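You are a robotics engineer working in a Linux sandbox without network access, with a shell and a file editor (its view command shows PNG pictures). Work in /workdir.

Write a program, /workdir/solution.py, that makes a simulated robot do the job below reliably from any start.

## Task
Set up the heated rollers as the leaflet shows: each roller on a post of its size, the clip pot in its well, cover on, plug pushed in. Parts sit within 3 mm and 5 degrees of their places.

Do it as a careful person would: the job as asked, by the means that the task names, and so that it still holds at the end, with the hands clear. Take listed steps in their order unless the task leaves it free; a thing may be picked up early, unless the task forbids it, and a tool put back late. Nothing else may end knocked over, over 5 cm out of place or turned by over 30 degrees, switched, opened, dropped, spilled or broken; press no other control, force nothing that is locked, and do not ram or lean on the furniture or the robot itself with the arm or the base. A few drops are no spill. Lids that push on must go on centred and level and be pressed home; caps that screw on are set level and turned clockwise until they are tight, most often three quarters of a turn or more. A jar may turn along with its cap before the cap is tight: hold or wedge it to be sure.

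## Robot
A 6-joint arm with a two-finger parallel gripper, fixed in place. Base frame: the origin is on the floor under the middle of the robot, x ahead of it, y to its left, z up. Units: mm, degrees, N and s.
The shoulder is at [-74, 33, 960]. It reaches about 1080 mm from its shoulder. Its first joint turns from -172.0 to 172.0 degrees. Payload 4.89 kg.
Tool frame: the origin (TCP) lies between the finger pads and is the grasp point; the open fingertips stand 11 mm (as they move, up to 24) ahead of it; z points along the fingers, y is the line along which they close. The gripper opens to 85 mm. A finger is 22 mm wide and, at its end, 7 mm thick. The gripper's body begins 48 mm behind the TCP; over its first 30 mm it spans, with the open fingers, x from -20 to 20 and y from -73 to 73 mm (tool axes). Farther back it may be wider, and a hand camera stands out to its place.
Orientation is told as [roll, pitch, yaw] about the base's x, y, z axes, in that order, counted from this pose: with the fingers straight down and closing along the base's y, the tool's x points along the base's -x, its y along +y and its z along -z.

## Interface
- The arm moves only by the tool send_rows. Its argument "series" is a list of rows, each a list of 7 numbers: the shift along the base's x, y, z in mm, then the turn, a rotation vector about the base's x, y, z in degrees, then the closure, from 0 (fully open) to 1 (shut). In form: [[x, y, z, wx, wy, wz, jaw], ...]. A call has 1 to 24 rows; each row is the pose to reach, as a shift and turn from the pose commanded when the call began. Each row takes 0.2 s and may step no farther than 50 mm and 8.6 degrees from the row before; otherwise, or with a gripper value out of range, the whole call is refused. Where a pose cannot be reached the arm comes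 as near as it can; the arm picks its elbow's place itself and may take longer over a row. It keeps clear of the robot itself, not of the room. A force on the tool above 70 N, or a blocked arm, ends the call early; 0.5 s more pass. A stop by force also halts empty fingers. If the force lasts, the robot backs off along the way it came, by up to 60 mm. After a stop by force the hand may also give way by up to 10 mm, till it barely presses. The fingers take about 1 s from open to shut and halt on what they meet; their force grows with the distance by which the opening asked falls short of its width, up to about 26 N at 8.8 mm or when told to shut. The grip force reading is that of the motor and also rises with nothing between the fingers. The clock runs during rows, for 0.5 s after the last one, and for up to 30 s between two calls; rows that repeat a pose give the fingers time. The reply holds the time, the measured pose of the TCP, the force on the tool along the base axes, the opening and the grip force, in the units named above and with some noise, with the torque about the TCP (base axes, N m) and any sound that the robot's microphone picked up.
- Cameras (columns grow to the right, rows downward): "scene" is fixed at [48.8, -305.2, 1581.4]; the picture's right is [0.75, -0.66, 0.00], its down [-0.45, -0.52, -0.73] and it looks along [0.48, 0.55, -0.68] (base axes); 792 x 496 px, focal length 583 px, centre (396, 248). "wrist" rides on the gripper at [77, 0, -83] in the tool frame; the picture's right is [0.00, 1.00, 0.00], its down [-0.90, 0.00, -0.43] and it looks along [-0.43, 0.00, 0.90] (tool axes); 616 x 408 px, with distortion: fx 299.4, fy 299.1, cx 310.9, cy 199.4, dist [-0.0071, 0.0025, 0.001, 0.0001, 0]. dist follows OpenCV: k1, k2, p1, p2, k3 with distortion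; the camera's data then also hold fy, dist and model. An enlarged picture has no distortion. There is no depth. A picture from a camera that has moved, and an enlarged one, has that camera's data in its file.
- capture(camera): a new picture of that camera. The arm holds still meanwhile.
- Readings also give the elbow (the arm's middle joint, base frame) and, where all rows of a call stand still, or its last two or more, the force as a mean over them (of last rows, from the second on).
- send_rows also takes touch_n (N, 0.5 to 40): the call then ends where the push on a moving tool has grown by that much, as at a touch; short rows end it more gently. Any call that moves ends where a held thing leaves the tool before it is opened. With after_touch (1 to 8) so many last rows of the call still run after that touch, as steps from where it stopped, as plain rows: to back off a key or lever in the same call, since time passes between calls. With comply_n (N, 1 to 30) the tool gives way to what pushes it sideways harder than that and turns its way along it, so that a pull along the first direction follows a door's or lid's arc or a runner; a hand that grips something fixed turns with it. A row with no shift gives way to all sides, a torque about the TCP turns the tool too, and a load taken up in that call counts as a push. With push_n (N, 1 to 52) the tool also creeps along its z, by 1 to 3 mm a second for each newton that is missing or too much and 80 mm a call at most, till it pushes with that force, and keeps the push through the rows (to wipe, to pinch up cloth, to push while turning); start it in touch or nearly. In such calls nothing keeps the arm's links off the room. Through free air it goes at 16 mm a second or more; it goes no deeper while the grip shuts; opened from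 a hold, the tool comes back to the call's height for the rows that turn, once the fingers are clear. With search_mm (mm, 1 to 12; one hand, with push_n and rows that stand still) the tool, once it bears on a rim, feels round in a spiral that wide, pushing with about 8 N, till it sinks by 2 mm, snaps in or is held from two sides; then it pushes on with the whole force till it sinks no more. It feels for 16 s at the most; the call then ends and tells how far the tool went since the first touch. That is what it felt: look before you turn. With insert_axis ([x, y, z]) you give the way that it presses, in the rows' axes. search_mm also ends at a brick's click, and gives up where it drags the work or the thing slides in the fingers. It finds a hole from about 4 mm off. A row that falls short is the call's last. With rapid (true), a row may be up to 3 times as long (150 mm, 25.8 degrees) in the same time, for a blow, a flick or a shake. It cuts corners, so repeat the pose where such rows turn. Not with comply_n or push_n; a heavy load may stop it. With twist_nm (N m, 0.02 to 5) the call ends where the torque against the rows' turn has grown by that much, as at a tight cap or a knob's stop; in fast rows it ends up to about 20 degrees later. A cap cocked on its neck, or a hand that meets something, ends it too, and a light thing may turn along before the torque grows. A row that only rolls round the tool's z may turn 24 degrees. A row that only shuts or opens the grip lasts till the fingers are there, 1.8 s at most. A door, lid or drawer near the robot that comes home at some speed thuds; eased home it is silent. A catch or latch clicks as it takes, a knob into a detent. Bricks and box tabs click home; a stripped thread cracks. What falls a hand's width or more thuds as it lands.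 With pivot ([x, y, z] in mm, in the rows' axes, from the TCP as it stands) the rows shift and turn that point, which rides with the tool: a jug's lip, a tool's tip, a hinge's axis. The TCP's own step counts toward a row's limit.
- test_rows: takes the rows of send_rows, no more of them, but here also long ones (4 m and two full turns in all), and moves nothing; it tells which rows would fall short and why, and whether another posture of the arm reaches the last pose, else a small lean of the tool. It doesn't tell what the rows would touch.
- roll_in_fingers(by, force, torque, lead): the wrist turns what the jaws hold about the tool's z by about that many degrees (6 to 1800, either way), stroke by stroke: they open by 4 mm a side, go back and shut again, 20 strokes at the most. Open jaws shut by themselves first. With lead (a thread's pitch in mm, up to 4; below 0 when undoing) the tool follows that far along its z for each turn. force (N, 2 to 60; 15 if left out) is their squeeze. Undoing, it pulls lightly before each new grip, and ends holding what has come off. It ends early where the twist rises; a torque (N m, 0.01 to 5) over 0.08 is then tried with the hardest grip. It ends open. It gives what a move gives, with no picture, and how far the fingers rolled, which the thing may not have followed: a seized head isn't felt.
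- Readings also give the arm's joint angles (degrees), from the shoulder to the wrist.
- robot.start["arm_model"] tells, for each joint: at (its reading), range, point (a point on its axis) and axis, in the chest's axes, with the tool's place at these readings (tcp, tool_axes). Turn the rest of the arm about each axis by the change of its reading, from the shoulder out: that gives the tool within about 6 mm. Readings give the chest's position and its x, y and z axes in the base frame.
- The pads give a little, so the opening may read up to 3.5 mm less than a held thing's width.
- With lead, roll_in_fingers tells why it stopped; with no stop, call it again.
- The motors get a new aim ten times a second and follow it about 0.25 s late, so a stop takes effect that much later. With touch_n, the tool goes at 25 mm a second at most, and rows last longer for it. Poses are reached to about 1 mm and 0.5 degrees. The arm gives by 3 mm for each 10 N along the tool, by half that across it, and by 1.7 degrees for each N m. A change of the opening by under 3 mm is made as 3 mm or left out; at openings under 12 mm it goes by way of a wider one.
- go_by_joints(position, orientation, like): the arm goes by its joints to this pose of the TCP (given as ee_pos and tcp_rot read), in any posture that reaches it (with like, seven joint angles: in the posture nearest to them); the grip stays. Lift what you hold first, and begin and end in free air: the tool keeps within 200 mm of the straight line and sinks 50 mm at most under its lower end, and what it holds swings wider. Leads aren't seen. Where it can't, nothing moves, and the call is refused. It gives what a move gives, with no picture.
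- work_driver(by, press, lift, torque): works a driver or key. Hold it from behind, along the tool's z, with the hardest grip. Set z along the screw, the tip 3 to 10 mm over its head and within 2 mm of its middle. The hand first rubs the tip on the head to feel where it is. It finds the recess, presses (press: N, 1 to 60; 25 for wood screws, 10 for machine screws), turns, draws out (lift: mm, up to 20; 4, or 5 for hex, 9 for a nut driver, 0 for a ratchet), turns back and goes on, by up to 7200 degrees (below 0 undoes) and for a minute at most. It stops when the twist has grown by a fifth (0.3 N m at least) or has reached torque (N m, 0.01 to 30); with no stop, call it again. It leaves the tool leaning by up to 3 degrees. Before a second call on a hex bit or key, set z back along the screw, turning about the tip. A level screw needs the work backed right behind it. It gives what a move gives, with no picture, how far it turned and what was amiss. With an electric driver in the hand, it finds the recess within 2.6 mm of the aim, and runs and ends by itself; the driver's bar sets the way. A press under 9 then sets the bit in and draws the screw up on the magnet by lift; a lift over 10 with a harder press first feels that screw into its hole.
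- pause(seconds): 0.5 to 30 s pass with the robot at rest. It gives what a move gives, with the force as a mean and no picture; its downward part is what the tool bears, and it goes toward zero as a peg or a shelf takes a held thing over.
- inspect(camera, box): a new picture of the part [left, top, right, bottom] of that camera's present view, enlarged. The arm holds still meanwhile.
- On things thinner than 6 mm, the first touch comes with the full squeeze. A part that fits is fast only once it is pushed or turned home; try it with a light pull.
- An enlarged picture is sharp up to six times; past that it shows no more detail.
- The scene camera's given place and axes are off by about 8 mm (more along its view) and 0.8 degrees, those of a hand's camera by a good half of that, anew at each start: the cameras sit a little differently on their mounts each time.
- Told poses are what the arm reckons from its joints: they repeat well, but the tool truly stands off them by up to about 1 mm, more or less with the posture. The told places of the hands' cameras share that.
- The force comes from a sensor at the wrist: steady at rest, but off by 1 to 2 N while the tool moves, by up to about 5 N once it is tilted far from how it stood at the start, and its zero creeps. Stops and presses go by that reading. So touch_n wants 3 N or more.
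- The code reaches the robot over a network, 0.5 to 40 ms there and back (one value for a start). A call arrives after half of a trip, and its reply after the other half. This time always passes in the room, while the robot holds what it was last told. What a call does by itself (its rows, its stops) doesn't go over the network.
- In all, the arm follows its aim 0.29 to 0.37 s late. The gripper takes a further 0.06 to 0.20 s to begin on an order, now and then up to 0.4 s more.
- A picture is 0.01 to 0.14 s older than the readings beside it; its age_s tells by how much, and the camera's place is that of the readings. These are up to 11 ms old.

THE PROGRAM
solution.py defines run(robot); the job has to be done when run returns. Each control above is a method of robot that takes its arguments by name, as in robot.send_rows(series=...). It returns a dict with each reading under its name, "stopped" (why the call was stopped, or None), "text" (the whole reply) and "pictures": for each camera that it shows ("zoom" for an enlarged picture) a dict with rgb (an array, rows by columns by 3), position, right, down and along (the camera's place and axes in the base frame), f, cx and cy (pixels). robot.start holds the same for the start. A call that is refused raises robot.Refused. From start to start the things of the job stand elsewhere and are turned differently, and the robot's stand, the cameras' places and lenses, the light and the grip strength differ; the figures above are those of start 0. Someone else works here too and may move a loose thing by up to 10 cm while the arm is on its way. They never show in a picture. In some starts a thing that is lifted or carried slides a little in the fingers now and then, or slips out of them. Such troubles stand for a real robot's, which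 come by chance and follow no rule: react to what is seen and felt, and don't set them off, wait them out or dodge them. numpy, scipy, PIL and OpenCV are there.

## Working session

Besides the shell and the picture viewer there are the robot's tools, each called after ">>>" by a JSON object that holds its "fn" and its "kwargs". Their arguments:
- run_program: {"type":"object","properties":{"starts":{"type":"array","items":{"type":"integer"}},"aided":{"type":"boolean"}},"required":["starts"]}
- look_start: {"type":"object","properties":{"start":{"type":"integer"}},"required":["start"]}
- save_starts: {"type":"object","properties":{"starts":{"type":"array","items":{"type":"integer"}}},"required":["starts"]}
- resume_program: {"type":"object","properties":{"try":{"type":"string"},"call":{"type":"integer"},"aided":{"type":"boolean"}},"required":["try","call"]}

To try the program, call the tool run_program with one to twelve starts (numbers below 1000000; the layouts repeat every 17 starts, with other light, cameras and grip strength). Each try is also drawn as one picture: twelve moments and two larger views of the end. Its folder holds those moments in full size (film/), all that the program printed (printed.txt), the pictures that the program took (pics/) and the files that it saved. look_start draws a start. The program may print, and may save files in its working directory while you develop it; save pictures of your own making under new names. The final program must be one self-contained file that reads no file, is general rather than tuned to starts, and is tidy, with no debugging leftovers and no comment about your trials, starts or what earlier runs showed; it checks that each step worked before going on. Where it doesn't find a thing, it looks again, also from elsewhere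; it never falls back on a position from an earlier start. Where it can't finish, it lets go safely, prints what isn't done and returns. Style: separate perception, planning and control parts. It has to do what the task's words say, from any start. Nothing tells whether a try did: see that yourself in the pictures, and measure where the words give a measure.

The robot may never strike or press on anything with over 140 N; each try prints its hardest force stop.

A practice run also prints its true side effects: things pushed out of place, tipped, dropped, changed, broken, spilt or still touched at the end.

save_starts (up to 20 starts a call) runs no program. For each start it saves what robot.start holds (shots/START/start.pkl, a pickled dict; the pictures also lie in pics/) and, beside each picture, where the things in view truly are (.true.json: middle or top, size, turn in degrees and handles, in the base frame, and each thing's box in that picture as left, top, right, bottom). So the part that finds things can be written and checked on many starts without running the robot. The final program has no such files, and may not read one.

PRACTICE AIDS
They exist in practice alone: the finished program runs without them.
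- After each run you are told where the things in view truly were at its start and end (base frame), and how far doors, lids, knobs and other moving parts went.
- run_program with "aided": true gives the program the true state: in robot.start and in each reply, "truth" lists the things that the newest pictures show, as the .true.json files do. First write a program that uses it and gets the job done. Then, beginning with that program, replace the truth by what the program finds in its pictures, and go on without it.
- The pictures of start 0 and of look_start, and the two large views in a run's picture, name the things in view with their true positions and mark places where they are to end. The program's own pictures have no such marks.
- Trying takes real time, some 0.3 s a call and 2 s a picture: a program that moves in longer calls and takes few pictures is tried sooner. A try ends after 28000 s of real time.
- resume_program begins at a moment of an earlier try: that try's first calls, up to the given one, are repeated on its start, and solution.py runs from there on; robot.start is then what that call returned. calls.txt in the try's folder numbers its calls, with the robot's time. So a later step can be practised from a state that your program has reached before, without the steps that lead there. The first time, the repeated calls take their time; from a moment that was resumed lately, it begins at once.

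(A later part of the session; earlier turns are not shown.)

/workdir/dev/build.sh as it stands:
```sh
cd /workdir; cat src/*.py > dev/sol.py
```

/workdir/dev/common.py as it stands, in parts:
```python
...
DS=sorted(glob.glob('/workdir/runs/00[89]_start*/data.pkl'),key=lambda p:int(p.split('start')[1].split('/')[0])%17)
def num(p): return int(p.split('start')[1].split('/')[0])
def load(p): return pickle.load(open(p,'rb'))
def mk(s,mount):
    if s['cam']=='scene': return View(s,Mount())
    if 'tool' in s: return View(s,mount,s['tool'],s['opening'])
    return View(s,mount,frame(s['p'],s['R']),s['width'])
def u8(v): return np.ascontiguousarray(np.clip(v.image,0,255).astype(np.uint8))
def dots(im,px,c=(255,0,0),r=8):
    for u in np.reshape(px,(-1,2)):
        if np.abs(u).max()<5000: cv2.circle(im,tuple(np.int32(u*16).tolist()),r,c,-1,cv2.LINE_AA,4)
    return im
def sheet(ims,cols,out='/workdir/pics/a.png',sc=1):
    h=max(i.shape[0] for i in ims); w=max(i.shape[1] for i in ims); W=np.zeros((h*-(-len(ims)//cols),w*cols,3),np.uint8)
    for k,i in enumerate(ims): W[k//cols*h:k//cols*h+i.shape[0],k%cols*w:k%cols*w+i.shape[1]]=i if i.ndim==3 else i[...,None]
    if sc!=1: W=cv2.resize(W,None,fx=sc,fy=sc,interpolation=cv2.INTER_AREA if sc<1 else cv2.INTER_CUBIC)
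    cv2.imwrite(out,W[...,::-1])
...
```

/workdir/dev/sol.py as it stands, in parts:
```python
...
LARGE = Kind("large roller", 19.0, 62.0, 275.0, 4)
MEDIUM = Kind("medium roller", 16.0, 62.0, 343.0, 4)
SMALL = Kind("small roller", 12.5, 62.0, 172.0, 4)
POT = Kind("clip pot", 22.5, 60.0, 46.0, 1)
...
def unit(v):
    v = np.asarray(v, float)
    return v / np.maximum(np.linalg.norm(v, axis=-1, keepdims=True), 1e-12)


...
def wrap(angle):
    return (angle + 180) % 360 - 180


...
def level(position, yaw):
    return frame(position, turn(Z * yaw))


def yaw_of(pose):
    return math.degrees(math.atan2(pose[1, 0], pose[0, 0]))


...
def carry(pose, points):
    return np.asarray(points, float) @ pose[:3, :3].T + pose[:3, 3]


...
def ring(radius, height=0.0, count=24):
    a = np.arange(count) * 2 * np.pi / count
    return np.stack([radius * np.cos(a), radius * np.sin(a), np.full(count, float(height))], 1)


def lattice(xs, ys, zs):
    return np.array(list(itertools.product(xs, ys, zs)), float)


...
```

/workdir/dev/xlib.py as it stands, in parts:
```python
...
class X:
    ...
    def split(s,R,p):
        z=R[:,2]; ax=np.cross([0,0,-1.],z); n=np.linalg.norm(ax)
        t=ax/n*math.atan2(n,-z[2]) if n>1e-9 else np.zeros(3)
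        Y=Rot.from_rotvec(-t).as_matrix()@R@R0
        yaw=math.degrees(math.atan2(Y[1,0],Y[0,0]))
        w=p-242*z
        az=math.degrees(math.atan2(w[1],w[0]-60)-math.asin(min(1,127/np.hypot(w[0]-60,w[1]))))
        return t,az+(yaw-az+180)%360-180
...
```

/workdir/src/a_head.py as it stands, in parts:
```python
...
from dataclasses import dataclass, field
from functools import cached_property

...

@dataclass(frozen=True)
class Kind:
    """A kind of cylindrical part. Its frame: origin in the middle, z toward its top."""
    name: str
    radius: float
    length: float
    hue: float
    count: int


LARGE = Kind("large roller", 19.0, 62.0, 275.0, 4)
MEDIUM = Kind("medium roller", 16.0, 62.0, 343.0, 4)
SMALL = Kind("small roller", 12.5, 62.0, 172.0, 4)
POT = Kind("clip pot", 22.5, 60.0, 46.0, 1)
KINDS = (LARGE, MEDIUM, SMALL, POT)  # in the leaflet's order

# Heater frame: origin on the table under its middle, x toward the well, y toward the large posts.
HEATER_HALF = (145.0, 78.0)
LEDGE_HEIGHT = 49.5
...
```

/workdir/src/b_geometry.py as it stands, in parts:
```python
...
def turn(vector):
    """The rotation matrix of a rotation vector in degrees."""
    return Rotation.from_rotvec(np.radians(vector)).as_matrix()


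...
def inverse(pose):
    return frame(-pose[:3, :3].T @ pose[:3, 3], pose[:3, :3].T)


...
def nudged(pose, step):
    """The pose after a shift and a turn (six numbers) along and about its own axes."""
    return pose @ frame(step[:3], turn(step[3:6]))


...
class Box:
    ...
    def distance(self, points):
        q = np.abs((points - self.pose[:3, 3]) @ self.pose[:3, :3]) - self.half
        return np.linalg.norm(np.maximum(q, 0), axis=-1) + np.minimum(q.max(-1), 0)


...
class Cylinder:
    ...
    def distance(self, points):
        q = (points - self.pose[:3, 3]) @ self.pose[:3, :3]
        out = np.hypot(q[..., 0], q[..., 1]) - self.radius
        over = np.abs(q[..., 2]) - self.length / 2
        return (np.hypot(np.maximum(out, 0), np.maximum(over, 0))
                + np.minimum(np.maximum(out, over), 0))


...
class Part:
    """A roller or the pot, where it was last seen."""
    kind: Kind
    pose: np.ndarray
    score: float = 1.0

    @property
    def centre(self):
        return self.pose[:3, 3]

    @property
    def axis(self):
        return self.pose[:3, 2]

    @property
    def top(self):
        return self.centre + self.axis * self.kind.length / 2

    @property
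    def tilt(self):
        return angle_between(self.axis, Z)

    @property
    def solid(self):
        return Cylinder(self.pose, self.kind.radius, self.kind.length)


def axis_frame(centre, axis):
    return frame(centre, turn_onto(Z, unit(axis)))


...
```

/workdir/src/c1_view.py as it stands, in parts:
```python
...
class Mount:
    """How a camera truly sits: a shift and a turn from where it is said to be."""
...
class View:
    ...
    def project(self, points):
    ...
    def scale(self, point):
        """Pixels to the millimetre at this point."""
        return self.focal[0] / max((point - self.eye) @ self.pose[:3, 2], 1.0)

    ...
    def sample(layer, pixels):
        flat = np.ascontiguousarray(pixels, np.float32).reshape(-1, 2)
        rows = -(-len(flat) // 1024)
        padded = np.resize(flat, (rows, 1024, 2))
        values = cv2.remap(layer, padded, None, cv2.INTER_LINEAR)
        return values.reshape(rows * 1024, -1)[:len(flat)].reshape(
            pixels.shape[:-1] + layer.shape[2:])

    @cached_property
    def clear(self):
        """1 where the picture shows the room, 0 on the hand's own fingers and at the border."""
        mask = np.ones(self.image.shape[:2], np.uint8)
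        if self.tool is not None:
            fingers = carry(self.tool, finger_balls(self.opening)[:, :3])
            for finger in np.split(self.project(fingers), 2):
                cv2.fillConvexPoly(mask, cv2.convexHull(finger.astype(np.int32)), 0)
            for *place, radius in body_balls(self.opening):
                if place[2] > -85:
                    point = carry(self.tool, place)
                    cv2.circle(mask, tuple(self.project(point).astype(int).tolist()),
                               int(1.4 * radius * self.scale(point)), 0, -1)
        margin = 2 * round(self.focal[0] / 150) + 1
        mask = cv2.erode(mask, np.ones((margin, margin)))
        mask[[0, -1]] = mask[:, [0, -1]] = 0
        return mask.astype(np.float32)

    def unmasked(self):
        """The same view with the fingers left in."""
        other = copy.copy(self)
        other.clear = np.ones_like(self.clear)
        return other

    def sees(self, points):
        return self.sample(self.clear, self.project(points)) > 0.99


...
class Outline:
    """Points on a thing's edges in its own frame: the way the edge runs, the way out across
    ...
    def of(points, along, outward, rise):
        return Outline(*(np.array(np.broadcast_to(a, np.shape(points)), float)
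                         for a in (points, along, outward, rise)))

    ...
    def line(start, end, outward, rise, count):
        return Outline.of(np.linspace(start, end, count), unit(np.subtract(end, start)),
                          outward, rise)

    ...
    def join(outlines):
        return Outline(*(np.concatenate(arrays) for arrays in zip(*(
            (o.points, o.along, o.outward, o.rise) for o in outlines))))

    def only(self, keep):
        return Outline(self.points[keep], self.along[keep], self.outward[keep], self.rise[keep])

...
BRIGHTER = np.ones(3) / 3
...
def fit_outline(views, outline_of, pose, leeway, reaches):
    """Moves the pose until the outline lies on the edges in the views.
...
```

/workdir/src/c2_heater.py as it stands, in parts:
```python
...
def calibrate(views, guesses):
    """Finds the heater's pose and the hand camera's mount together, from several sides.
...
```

```bash
cd /workdir/dev && cat > t_col.py <<'E'
from common import *
C=pickle.load(open('cal.pkl','rb'))
KN={'large':LARGE,'mediu':MEDIUM,'small':SMALL,'clip ':POT}
from collections import defaultdict
st=defaultdict(list)
for p in DS:
    D=load(p); m=Mount(); m.error=C[p][1]; H=C[p][0]; row=defaultdict(list)
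    for s in D['shots']:
        if s['tag'] not in('s0','s1','s2','close'): continue
        v=mk(s,m); hsv=cv2.cvtColor(v.image/255,cv2.COLOR_RGB2HSV)
        def add(k,P):
            P=np.array(P,float).reshape(-1,3); ok=v.sees(P)
            if ok.any(): row[k]+=list(v.sample(hsv,np.round(v.project(P[ok]))))
        for t in s['truth']:
            k=KN.get(t['name'][:5])
            if k and t['tilt']==0:
                c=np.array(t['centre']); add(k.name+' top',c+ring(k.radius*.3,k.length/2,5))
                d=v.eye-c; 
                if np.hypot(*d[:2])>0.45*d[2]: add(k.name+' side',[c+unit([d[0],d[1],0])*k.radius+Z*z for z in ((15,20) if k is POT else (0,5,10))])
        add('table',carry(H,lattice(range(-450,100,30),(-250,-220,110),(0,)))); add('deck',carry(H,lattice((-85,-29,27),(-25,22),(58,))))
    for k,a in row.items(): st[k].append(np.array(a))
for k in sorted(st):
    a=np.concatenate(st[k]); h=np.median(a[:,0]); a[:,0]=wrap(a[:,0]-h)+h
    print(k,len(a)); print('  pct',np.percentile(a,[2,10,50,90,98],axis=0).T.round(2).tolist().__repr__()[:0],*[np.percentile(a[:,i],[2,10,50,90,98]) for i in range(3)])
    print('  h',np.array([np.median(wrap(x[:,0]-h)+h) for x in st[k]]).round(0)); print('  s',np.array([np.median(x[:,1]) for x in st[k]]))
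E
python3 t_col.py
```

```text
clip pot side 94
  pct  [40.66 41.38 44.26 46.79 49.3 ] [0.42 0.55 0.7  0.74 0.76] [0.25 0.31 0.42 0.62 0.69]
  h [43. 42. 43. 42. 45. 45. 42. 43. 49. 45. 44.]
  s [0.68 0.71 0.69 0.7  0.68 0.67 0.68 0.73 0.64 0.7  0.73]
clip pot top 218
  pct  [42.35 43.53 45.17 46.95 48.85] [0.52 0.64 0.68 0.71 0.72] [0.33 0.44 0.57 0.74 0.86]
  h [45. 43. 44. 44. 45. 46. 44. 45. 48. 47. 46.]
  s [0.65 0.69 0.67 0.7  0.69 0.67 0.72 0.68 0.65 0.68 0.71]
deck 151
  pct  [ 57.81 232.76 335.73 400.51 407.98] [0.   0.02 0.06 0.12 0.19] [0.18 0.22 0.32 0.62 1.  ]
  h [304. 381. 333. 362. 371. 319. 329. 341. 278. 363. 389. 347. 233. 290. 346.]
  s [0.05 0.12 0.07 0.06 0.11 0.05 0.08 0.03 0.04 0.06 0.08 0.04 0.1  0.03 0.05]
large roller side 361
  pct  [261.27 271.76 280.49 296.28 313.54] [0.2  0.24 0.32 0.44 0.48] [0.16 0.19 0.26 0.39 0.47]
  h [275. 302. 281. 280. 297. 281. 286. 275. 275. 290. 282. 283. 265. 275. 280.]
  s [0.32 0.3  0.34 0.33 0.3  0.32 0.34 0.32 0.29 0.28 0.3  0.31 0.38 0.36 0.35]
large roller top 1108
  pct  [267.57 274.2  279.57 288.66 293.23] [0.32 0.38 0.43 0.47 0.49] [0.29 0.33 0.46 0.59 0.65]
  h [277. 292. 280. 279. 291. 280. 284. 277. 276. 284. 283. 282. 268. 275. 279.]
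  s [0.46 0.39 0.44 0.45 0.43 0.43 0.42 0.45 0.42 0.38 0.42 0.42 0.48 0.44 0.46]
medium roller side 264
  pct  [334.44 343.33 348.85 355.49 360.9 ] [0.31 0.35 0.39 0.43 0.46] [0.2  0.27 0.36 0.59 0.69]
  h [347. 355. 346. 348. 356. 350. 351. 347. 349. 351. 361. 351. 335. 347. 349.]
  s [0.4  0.4  0.4  0.4  0.43 0.37 0.36 0.38 0.37 0.39 0.39 0.39 0.36 0.39 0.41]
medium roller top 972
  pct  [337.38 342.87 347.44 351.96 355.42] [0.32 0.39 0.43 0.45 0.46] [0.47 0.54 0.7  0.86 0.92]
  h [344. 352. 346. 347. 351. 348. 348. 345. 345. 349. 351. 348. 338. 345. 346.]
  s [0.42 0.45 0.44 0.44 0.46 0.42 0.45 0.4  0.42 0.43 0.42 0.43 0.41 0.41 0.43]
small roller side 254
  pct  [154.77 160.85 169.48 177.8  187.01] [0.25 0.3  0.38 0.52 0.59] [0.13 0.17 0.26 0.37 0.58]
  h [172. 162. 173. 174. 164. 168. 169. 175. 171. 166. 163. 167. 182. 172. 168.]
  s [0.34 0.36 0.36 0.43 0.38 0.39 0.36 0.44 0.38 0.3  0.37 0.33 0.48 0.39 0.35]
small roller top 966
  pct  [162.45 167.53 172.81 176.45 180.16] [0.4  0.48 0.57 0.62 0.65] [0.29 0.34 0.47 0.61 0.67]
  h [175. 165. 174. 174. 169. 171. 173. 174. 174. 171. 168. 170. 180. 174. 173.]
  s [0.58 0.53 0.55 0.61 0.57 0.56 0.56 0.6  0.55 0.55 0.6  0.53 0.61 0.59 0.59]
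table 2166
  pct  [-76.01  33.95  38.71  97.99 168.3 ] [0.03 0.06 0.35 0.43 0.47] [0.17 0.24 0.67 0.94 1.  ]
  h [38. 37. 35. 37. 35. 38. 36. 40. 39. 37. 42. 39. 41. 40. 38.]
  s [0.33 0.4  0.33 0.37 0.41 0.36 0.39 0.33 0.33 0.35 0.38 0.37 0.3  0.33 0.37]
```

```bash
cd /workdir && python3 - <<'E'
s=open('src/a_head.py').read()
a=s.index('@dataclass(frozen=True)'); b=s.index('KINDS =')
s=s[:a]+'''@dataclass(frozen=True)
class Kind:
    """A kind of cylindrical part. Its frame: origin in the middle, z toward its top."""
    name: str
    count: int
    radius: float
    length: float
    hue: float
    hue_range: float
    saturation: float  # the least that still counts as its colour
    tint: tuple  # a mix of red, green and blue that is higher on it than on wood or grey


LARGE = Kind("large roller", 4, 19.0, 62.0, 283.0, 36.0, 0.20, (0.5, -1.0, 0.5))
MEDIUM = Kind("medium roller", 4, 16.0, 62.0, 345.0, 25.0, 0.26, (0.5, -1.0, 0.5))
SMALL = Kind("small roller", 4, 12.5, 62.0, 168.0, 32.0, 0.25, (-1.0, 0.5, 0.5))
POT = Kind("clip pot", 1, 22.5, 60.0, 48.0, 16.0, 0.55, (0.0, 0.73, -1.0))
'''+s[b:]
s=s.replace("# Heater frame:","RING_WIDTH = 4.0  # of the white rings at a roller's ends\nLABEL = (-18.0, 6.0)  # where the pot's white label begins and ends along its axis\n\n# Heater frame:")
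open('src/a_head.py','w').write(s)
s=open('src/c1_view.py').read()
s=s.replace('''    def unmasked(self):''','''    @cached_property
    def colours(self):
        """For each kind of part, how surely each pixel has its colour."""
        hue, saturation, value = cv2.split(cv2.cvtColor(self.image / 255, cv2.COLOR_RGB2HSV))
        lit = np.clip(value / 0.04 - 1.5, 0, 1) * self.clear
        return {kind: (lit * np.clip((kind.hue_range - np.abs(wrap(hue - kind.hue))) / 8 + 0.5, 0, 1)
                       * np.clip((saturation - kind.saturation) / 0.1 + 0.5, 0, 1))
                for kind in KINDS}

    def unmasked(self):''')
open('src/c1_view.py','w').write(s)
E
cat > src/c3_parts.py <<'E'


def part_outline(kind, view, pose):
    """The edges of a roller or the pot that this view can see."""
    eye, radius, half = carry(inverse(pose), view.eye), kind.radius, kind.length / 2
    tint, blue = np.array(kind.tint), Z
    rim_rise = -tint if kind is POT else -blue
    spokes = ring(1.0, 0.0, 32)
    around = np.cross(Z, spokes)
    facing = spokes @ eye - radius
    near = facing > 0.12 * np.linalg.norm(eye)
    pieces = []

    def arc(keep, height, outward, rise, inset=0.0):
        pieces.append(Outline.of(spokes * (radius - inset) + Z * height, around, outward,
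                                 rise).only(keep))

    for end in (1, -1):
        if end * eye[2] > half:
            arc(facing < 0, end * (half - 0.8), spokes, rim_rise)
        else:
            arc(near, end * (half - 0.8), end * Z, rim_rise)
        if kind is POT:
            arc(near, LABEL[end > 0], end * Z, -blue)
        else:
            arc(near, end * (half - RING_WIDTH), end * Z, BRIGHTER)
    if kind is not POT and eye[2] - half > 0.25 * np.linalg.norm(eye):
        arc(slice(None), half, spokes, BRIGHTER, RING_WIDTH)
    away = math.hypot(*eye[:2])
    if away > 1.5 * radius:
        spans = ((-half + 3, LABEL[0] - 2), (LABEL[1] + 2, half - 3)) if kind is POT else (
            (-half + 7, -3), (3, half - 7))
        for side, (low, high) in itertools.product((1, -1), spans):
            out = turn(Z * side * math.degrees(math.acos(radius / away))) @ (eye * (1, 1, 0)) / away
            foot = out * (radius - 0.3)
            pieces.append(Outline.line(foot + Z * low, foot + Z * high, out, -tint, 5))
    return Outline.join(pieces)


@cache
def coloured_patches(kind):
    """Points spread over the coloured faces of a part, and each one's normal times its area."""
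    radius, half = kind.radius, kind.length / 2
    if kind is POT:
        spans, faces, disc = ((-half, LABEL[0], 1), (LABEL[1], half, 3)), (1, -1), radius
    else:
        spans, faces, disc = ((RING_WIDTH - half, half - RING_WIDTH, 5),), (1,), radius - RING_WIDTH
    points, areas = [], []
    for low, high, count in spans:
        for row in range(count):
            spokes = ring(1.0, 0.0, 12) @ turn(Z * 15 * row)
            points.append(spokes * radius + Z * (low + (row + 0.5) * (high - low) / count))
            areas.append(spokes * 2 * np.pi * radius / 12 * (high - low) / count)
    for end in faces:
        face = np.concatenate([ring(0.35 * disc, end * half, 3), ring(0.8 * disc, end * half, 9)])
        points.append(face)
        areas.append(np.tile(Z * end * np.pi * disc ** 2 / len(face), (len(face), 1)))
    return np.concatenate(points), np.concatenate(areas)


def silhouette(view, part, margin=0.0):
    """A mask of the pixels that the part covers."""
    rims = np.concatenate([ring(part.kind.radius + margin, end * (part.kind.length / 2 + margin))
                           for end in (1, -1)])
    mask = np.zeros(view.clear.shape, np.uint8)
    pixels = np.round(view.project(carry(part.pose, rims))).astype(np.int32)
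    return cv2.fillConvexPoly(mask, cv2.convexHull(pixels), 1)


class Evidence:
    """What some views say for and against a part of one kind being at a place.

    Its colour speaks for it, the bare room against it; other parts and the fingers may hide it.
    """

    def __init__(self, kind, views, others=()):
        self.kind, self.views = kind, views
        self.unknown = [np.maximum(1 - view.clear, sum(
            view.colours[other] for other in KINDS if other is not kind)) for view in views]
        for part in others:
            self.set_aside(part)

    def set_aside(self, part):
        self.unknown = [np.maximum(unknown, silhouette(view, part, 1.0))
                        for view, unknown in zip(self.views, self.unknown)]

    def layers(self, near, blur):
        """For each view: the vote of each pixel, and how far it counts; blurred by so many mm."""
        layers = []
        for view, unknown in zip(self.views, self.unknown):
            counts = np.clip(1 - unknown, 0, 1)
            layer = np.dstack([(1.7 * view.colours[self.kind] - 0.7) * counts, counts])
            layers.append(cv2.GaussianBlur(layer.astype(np.float32), (0, 0),
                                           float(np.clip(blur * view.scale(near), 0.5, 12))))
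        return layers

    def weigh(self, centres, axes, layers):
        """For each pose: the area (mm²) that speaks for it less that against, and the area seen."""
        points, areas = coloured_patches(self.kind)
        side = unit(np.cross(axes, (0.6, 0.79, 0.1)))
        rotations = np.stack([side, np.cross(axes, side), axes], 1)
        points, areas = points @ rotations + centres[:, None], areas @ rotations
        total = np.zeros((len(centres), 2))
        for view, layer in zip(self.views, layers):
            shown = np.maximum((areas * unit(view.eye - centres)[:, None]).sum(2), 0)
            total += (view.sample(layer, view.project(points)) * shown[..., None]).sum(1)
        return total.T

    def judge(self, pose):
        votes, seen = self.weigh(pose[None, :3, 3], pose[None, :3, 2], self.layers(pose[:3, 3], 0.5))
        return float(votes[0]), float(seen[0])

    def match(self, near, spread, floor=-np.inf, axis=None, sway=0.25):
        """The pose about this place that the colours speak for most."""
        random = np.random.default_rng(0)
        axes = unit(random.normal(size=(240, 3))) if axis is None else np.tile(axis, (40, 1))
        if axis is None:
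            axes[:30], axes[30:90] = Z, unit(axes[30:90] * (1, 1, 0))
        centres = np.tile(near, (len(axes), 1))
        for blur, rounds in ((3.0, 6), (1.2, 8)):
            layers = self.layers(near, blur)
            for _ in range(rounds):
                copies = max(2, 240 // len(axes))
                fresh = np.repeat(np.arange(copies) > 0, len(axes))[:, None]
                centres, axes = np.tile(centres, (copies, 1)), np.tile(axes, (copies, 1))
                centres = centres + fresh * random.normal(size=centres.shape) * spread
                axes = unit(axes + fresh * random.normal(size=axes.shape) * sway)
                centres[:, 2] = np.maximum(centres[:, 2], floor + depth_below(self.kind, axes))
                order = np.argsort(-self.weigh(centres, axes, layers)[0])[:max(8, len(axes) // 8)]
                centres, axes = centres[order], axes[order]
                spread, sway = spread * 0.8, sway * 0.82
        return axis_frame(centres[0], axes[0])

    def likely_places(self, points):
        """How much of the colour lies about each point in the views that see it."""
        total, count = np.zeros(len(points)), np.zeros(len(points))
        for view, unknown in zip(self.views, self.unknown):
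            colour = (view.colours[self.kind] * np.clip(1 - unknown, 0, 1)).astype(np.float32)
            blur = 0.5 * self.kind.radius * view.focal[0] / np.linalg.norm(
                points - view.eye, axis=1).min().clip(250)
            pixels = view.project(points)
            seen = view.sample(view.clear, pixels)
            total += seen * np.log(view.sample(cv2.GaussianBlur(colour, (0, 0), blur), pixels) + 0.03)
            count += seen
        return np.where(count > 1.5, np.exp(total / np.maximum(count, 1)), 0)


def depth_below(kind, axes):
    """How far a part with this axis reaches down from its middle."""
    upright = np.abs(axes[..., 2]).clip(0, 1)
    return kind.length / 2 * upright + kind.radius * np.sqrt(1 - upright ** 2)


def fit_part(kind, views, pose, leeway=(4, 4, 4, 8, 8, 0), reaches=(3, 2, 1.5)):
    pose, share = fit_outline(views, partial(part_outline, kind), pose, leeway, reaches)
    return Part(kind, pose, share)


def resolve_part(evidence, pose):
    """Fits a part both ways round and gives the better, with how sure its top end is."""
    fits = [fit_part(evidence.kind, evidence.views, guess)
            for guess in (pose, nudged(pose, (0, 0, 0, 180, 0, 0)))]
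    votes = [evidence.judge(part.pose)[0] for part in fits]
    best = fits[int(votes[1] > votes[0])]
    best.top_evidence = abs(votes[0] - evidence.judge(nudged(fits[0].pose, (0, 0, 0, 180, 0, 0)))[0])
    return best


def find_parts(kind, views, count, known, zone, floor):
    """Up to so many parts of the kind about the points of the zone, besides the known parts."""
    evidence = Evidence(kind, views, [part for part in known if part.kind is kind])
    found, open_places = [], np.ones(len(zone), bool)
    likely = evidence.likely_places(zone)
    for _ in range(count + 4):
        for part in (*known, *found):
            open_places &= part.solid.distance(zone) > 4
        best = np.argmax(likely * open_places)
        if len(found) == count or likely[best] * open_places[best] < 0.16:
            break
        open_places &= np.linalg.norm(zone - zone[best], axis=1) > 30
        part = resolve_part(evidence, evidence.match(zone[best], 8.0, floor))
        votes, seen = evidence.judge(part.pose)
        if DEBUG: print('   ', kind.name, zone[best], round(likely[best], 2), part.centre, round(part.tilt), round(part.score, 2), round(votes), round(votes / seen, 2), round(part.top_evidence))
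        if votes > 0.45 * seen and seen > 600 and part.score > 0.35:
            found.append(part)
            evidence.set_aside(part)
            likely = evidence.likely_places(zone)
    return found
DEBUG = False
E
python3 - <<'E'
s=open('/workdir/src/a_head.py').read()
s=s.replace("from functools import cached_property","from functools import cache, cached_property, partial")
open('/workdir/src/a_head.py','w').write(s)
s=open('/workdir/src/b_geometry.py').read()
s=s.replace("    score: float = 1.0\n","    score: float = 1.0  # the share of its outline that was found\n    top_evidence: float = math.inf  # the area (mm²) that told its top from its bottom\n")
open('/workdir/src/b_geometry.py','w').write(s)
E
cd dev; cat > t_parts.py <<'E'
from common import *
import sys,sol
C=pickle.load(open('cal.pkl','rb'))
KN={'large':LARGE,'mediu':MEDIUM,'small':SMALL,'clip ':POT}
sel=[int(a) for a in sys.argv[1:]]; sol.DEBUG=bool(sel)
for p in DS:
    if sel and num(p) not in sel: continue
    D=load(p); m=Mount(); m.error=C[p][1]; H=C[p][0]; t0=time.time()
    sh=[s for s in D['shots'] if s['tag'] in('s0','s1','s2')]; vs=[mk(s,m) for s in sh]
    T={tuple(t['centre']):t for s in sh for t in s['truth'] if t['name'][:5] in KN}
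    zone=carry(H,lattice(range(-600,150,8),range(-320,320,8),(16,38,62,90,120)))
    parts=[]
    for k in KINDS: parts+=find_parts(k,vs,k.count,parts,zone,H[2,3])
    errs=[];odd=[]
    for q in parts:
        t=min(T.values(),key=lambda t:np.linalg.norm(q.centre-t['centre'])); e=q.centre-t['centre']; errs.append([*e,q.tilt if t['tilt']==0 else 0,q.score])
        if t['tilt'] or np.linalg.norm(e)>2.5 or q.tilt>4 or KN[t['name'][:5]] is not q.kind: odd.append((q.kind.name[:5],e.round(1).tolist(),round(q.tilt),t['tilt'],round(q.score,2),round(q.top_evidence)))
    errs=np.array(errs)
    print(num(p),len(parts),round(time.time()-t0,1),np.median(errs,0),errs[:,4].min().round(2),odd)
    if sel:
        ims=[]
        for v in vs:
            im=cv2.resize(u8(v),None,fx=1.5,fy=1.5,interpolation=cv2.INTER_CUBIC)
            for q in parts: dots(im,v.project(carry(q.pose,part_outline(q.kind,v,q.pose).points))*1.5+.25,r=8)
            ims.append(im)
        v=vs[0]; ims.append(cv2.resize((255*np.dstack([v.colours[MEDIUM]+v.colours[POT],v.colours[SMALL]+v.colours[POT],v.colours[LARGE]]).clip(0,1)).astype(np.uint8),None,fx=1.5,fy=1.5))
        sheet(ims,2)
E
python3 t_parts.py 31
```

```text
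    large roller [775.62 747.53 778.88] 0.7 [785.   748.8  759.93] 90 0.85 4203 0.77 652
    large roller [599.34 539.76 802.88] 0.55 [590.27 542.42 805.98] 150 0.15 693 0.21 1092
    large roller [727.41 587.59 802.88] 0.51 [726.59 590.56 781.26] 1 0.65 2139 0.48 1907
    large roller [671.34 539.67 802.88] 0.51 [652.38 550.03 812.67] 140 0.11 716 0.21 1033
    large roller [663.35 547.68 830.88] 0.44 [654.39 541.69 810.59] 143 0.1 622 0.2 830
    large roller [607.35 547.75 830.88] 0.42 [615.65 541.89 823.21] 151 0.12 741 0.21 909
    large roller [671.34 539.67 756.88] 0.36 [666.75 540.54 780.95] 0 0.61 1224 0.31 1975
    large roller [599.34 539.76 756.88] 0.36 [600.83 540.6  780.83] 0 0.66 985 0.27 2037
    medium roller [527.54 683.86 756.88] 0.83 [534.88 679.75 757.01] 91 0.89 4502 0.89 171
    medium roller [663.21 435.68 778.88] 0.69 [662.6  427.51 778.46] 23 0.79 3182 0.75 814
    medium roller [759.22 443.55 756.88] 0.57 [747.36 446.46 781.04] 0 0.71 2183 0.6 998
    medium roller [663.43 603.68 802.88] 0.47 [664.83 615.74 783.47] 144 0.12 829 0.26 707
    medium roller [671.43 603.67 756.88] 0.44 [666.52 607.43 781.12] 1 0.7 1281 0.44 1224
    medium roller [655.44 611.69 830.88] 0.3 [666.51 607.43 781.13] 1 0.7 1281 0.44 1224
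    medium roller [671.46 627.67 778.88] 0.22 [665.25 615.71 781.37] 153 0.18 656 0.21 737
    medium roller [655.43 603.69 860.88] 0.2 [660.37 597.34 810.62] 159 0.1 488 0.32 539
    small roller [719.62 747.6  756.88] 0.75 [717.94 746.04 753.95] 91 0.89 2740 0.76 205
    small roller [735.34 539.58 756.88] 0.43 [732.79 540.39 781.14] 1 0.64 887 0.39 512
    small roller [599.26 475.76 802.88] 0.43 [596.21 483.49 790.41] 162 0.17 82 0.07 441
    small roller [607.42 595.75 802.88] 0.42 [600.13 591.68 797.03] 167 0.2 19 0.02 378
    small roller [735.34 539.58 802.88] 0.4 [732.79 540.42 781.2 ] 1 0.64 890 0.39 512
    small roller [607.42 595.75 756.88] 0.3 [607.08 599.1  780.8 ] 2 0.71 311 0.18 588
    small roller [719.34 539.6  830.88] 0.27 [724.99 540.1  793.8 ] 173 0.12 312 0.22 28
    small roller [599.25 467.76 756.88] 0.25 [600.44 473.81 780.64] 1 0.63 278 0.15 575
    clip pot [807.39 571.49 802.88] 0.72 [808.73 568.14 782.64] 2 0.52 5226 0.78 1401
31 7 3.4 [ 0.88 -0.86  1.95  0.    0.79] 0.52 [('large', [1.0, -1.2, 1.9], 90, 90, np.float64(0.85), 652), ('large', [0.6, -1.4, 2.3], 1, 0, np.float64(0.65), 1907), ('mediu', [0.9, -0.3, 1.0], 91, 90, np.float64(0.89), 171), ('mediu', [0.6, -0.5, 1.5], 23, 23, np.float64(0.79), 814), ('small', [0.9, -1.0, 2.0], 91, 90, np.float64(0.89), 205), ('clip ', [1.7, -0.9, 4.6], 2, 0, np.float64(0.52), 1401)]
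```

View /workdir/pics/a.png

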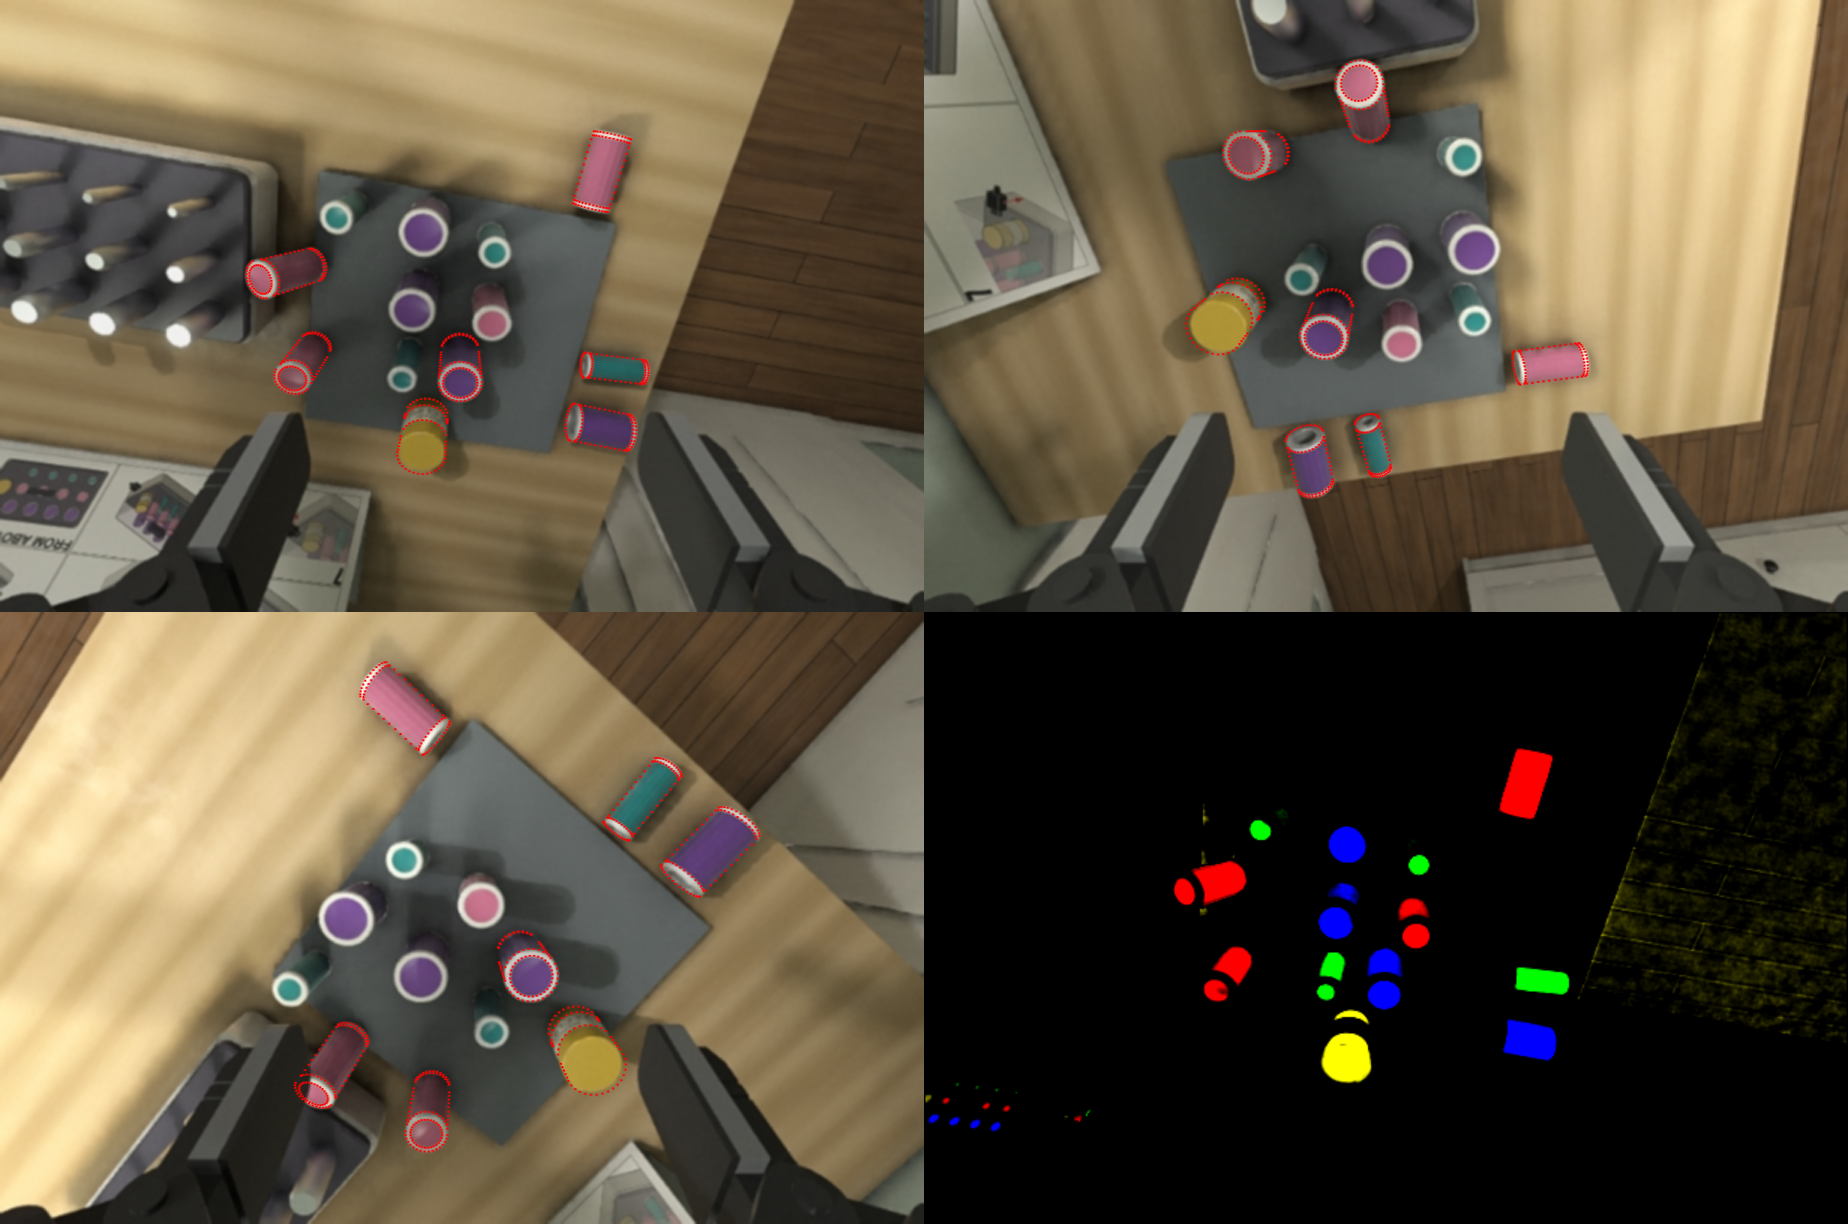

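```bash
cd /workdir/dev && cat > t_geo.py <<'E'
from common import *
from scipy.optimize import least_squares
S=load('../runs/004_start0/shots.pkl')[:16]; m=Mount(); m.error=np.array([3.93,3.09,5.07,-.39,.06,-.84])
for s in S: s.setdefault('cam','wrist')
vs=[mk(s,m) for s in S if s['f']<400]; H=level((555,310,740),-90)
S5=load('../runs/005_start0/shots.pkl'); vs+=[mk(s,m) for s in S5 if s['tag'] in('rollers','cover','inlet')]
H,q=calibrate(vs,[H]*len(vs)); print(H[:3,3],yaw_of(H),q,m.error); pickle.dump((H,m.error),open('cal0.pkl','wb'))
KN={'large':LARGE,'mediu':MEDIUM,'small':SMALL,'clip ':POT}
vs=[mk(s,m) for s in S5[31:] if s['f']>400]
T={tuple(t['centre']):t for s in S5[31:] for t in s['truth'] if t['name'][:5] in KN}
ims=[cv2.resize(u8(v),None,fx=1.5,fy=1.5,interpolation=cv2.INTER_CUBIC) for v in vs]
for t in T.values():
    k=KN[t['name'][:5]]; q=fit_part(k,vs,axis_frame(t['centre'],Z if not t['tilt'] else X))
    print(k.name,q.centre-t['centre'],round(q.tilt,1),round(q.score,2))
    for v,im in zip(vs,ims): dots(im,v.project(carry(q.pose,part_outline(k,v,q.pose).points))*1.5+.25,r=14)
sheet([ims[0],ims[-3],ims[-2],ims[-1]],2)
E
python3 t_geo.py
```

```text
[555.05 310.71 740.92] -89.94519245608646 0.6843806104129264 [ 4.47  3.88  3.35 -0.39 -0.05 -0.38]Traceback (most recent call last):
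  File "/workdir/dev/t_geo.py", line 10, in <module>
    T={tuple(t['centre']):t for s in S5[31:] for t in s['truth'] if t['name'][:5] in KN}
                                                      ~^^^^^^^^^
TypeError: 'NoneType' object is not iterable
```

View /workdir/pics/a.png

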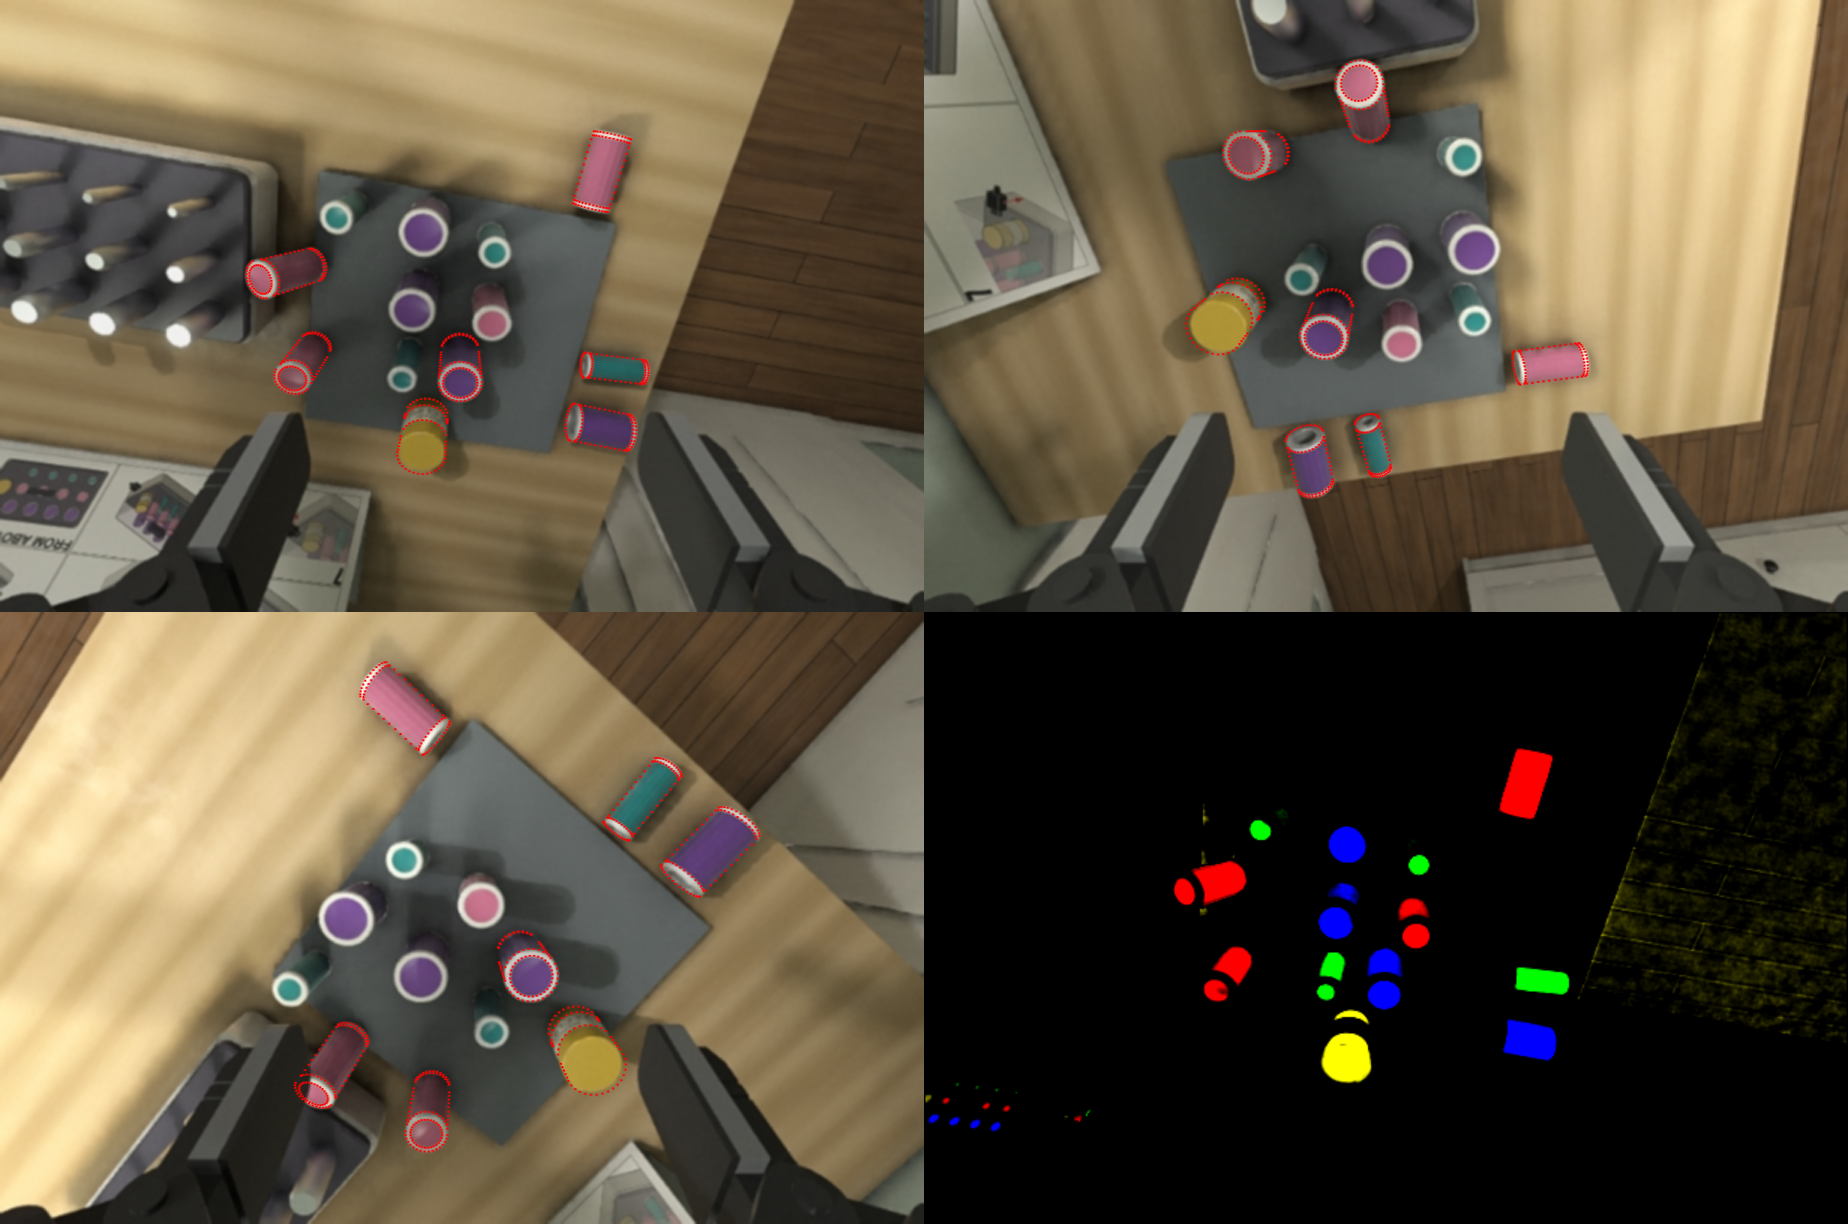

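```bash
cd /workdir/dev && cat > t_geo.py <<'E'
from common import *
import json
from scipy.optimize import least_squares
C=pickle.load(open('cal.pkl','rb'))
KN={'large':LARGE,'mediu':MEDIUM,'small':SMALL,'clip ':POT}
# radial / axial profile of colour, from upright truth
S5=load('../runs/005_start0/shots.pkl'); H,me=load('cal0.pkl'); m=Mount(); m.error=me
T=json.load(open('../shots/0/pics/000_scene.true.json'))['things']
def pr(k,v,pose,end=1):
    eye=carry(inverse(pose),v.eye); d=unit(eye*(1,1,0)); zs=np.arange(-36,36,.25)
    a=v.sample(v.image,v.project(carry(pose,d*k.radius+zs[:,None]*Z))); g=np.linalg.norm(np.gradient(a,axis=0),axis=1)
    pk=[(zs[i].item(),round(g[i].item())) for i in range(1,len(zs)-1) if g[i]>g[i-1] and g[i]>=g[i+1] and g[i]>4]
    s=np.cross(Z,d); rs=np.arange(-26,26,.125); out=[]
    for z in (k.length/2,0):
        a=v.sample(v.image,v.project(carry(pose,s*rs[:,None]+Z*z))); g=np.linalg.norm(np.gradient(a,axis=0),axis=1)
        out.append([(rs[i].item(),round(g[i].item())) for i in range(1,len(rs)-1) if g[i]>g[i-1] and g[i]>=g[i+1] and g[i]>4])
    print(k.name,pose[:3,3],'eye',eye,'\n side',pk,'\n top',out[0],'\n mid',out[1])
for i,nm,c,ax in((39,SMALL,(769,667,752.5),X),(40,POT,(708,521,778),Z),(41,MEDIUM,(380,695,771),Z)):
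    v=mk(S5[i],m); pose=axis_frame(np.array(c,float),ax)
    q=fit_part(nm,[v],pose,(3,3,0,0,0,0) if ax is Z else (0,3,3,3,0,0)); pr(nm,v,q.pose)
ims=[]
for p in DS:
    D=load(p); m=Mount(); m.error=C[p][1]
    for s in D['shots']:
        if s['tag']!='close': continue
        v=mk(s,m)
        for t in s['truth']:
            if t['name'][:5]=='clip ' and np.linalg.norm(v.project(np.array(t['centre']))-v.centre)<60:
                u=v.project(np.array(t['centre'])).astype(int); ims.append(cv2.resize(s['rgb'][u[1]-70:u[1]+70,u[0]-70:u[0]+70],None,fx=2,fy=2,interpolation=cv2.INTER_CUBIC))
sheet(ims,6)
E
python3 t_geo.py
```

```text
small roller [769.67 667.02 752.5 ] eye [-243.91   30.95 -166.94] 
 side [(-35.25, 5), (-34.5, 21), (-31.25, 28), (-27.0, 86), (27.0, 62), (28.75, 4), (29.5, 4), (30.5, 58)] 
 top [(-20.25, 10), (-12.625, 18), (-12.125, 7), (-11.375, 16), (11.75, 18), (12.5, 29)] 
 mid [(-20.375, 11), (-12.25, 9), (-9.125, 4), (9.0, 4), (12.125, 8)]
clip pot [708.82 521.25 778.  ] eye [-113.77   23.99  263.86] 
 side [(-27.25, 5), (-11.5, 5), (-8.5, 13), (-7.0, 16), (-1.5, 18), (0.0, 20), (3.5, 6), (6.0, 6), (10.5, 12), (29.25, 10)] 
 top [(-22.75, 7), (-21.875, 16), (21.625, 5), (22.5, 12)] 
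 mid [(-23.25, 7), (-22.75, 28), (-21.0, 14), (19.0, 6), (20.625, 11), (22.375, 34), (22.875, 9)]
medium roller [381.4  695.53 771.  ] eye [-95.64   3.93 225.65] 
 side [(-32.25, 15), (-31.75, 15), (-25.75, 19), (26.75, 30), (29.75, 19), (33.25, 5)] 
 top [(-16.125, 31), (-15.125, 47), (-12.125, 31), (12.0, 52), (16.0, 46)] 
 mid [(-16.0, 14), (-13.0, 24), (-11.5, 12), (-8.75, 12), (11.5, 9), (12.875, 24), (14.75, 6), (16.0, 6)]
```

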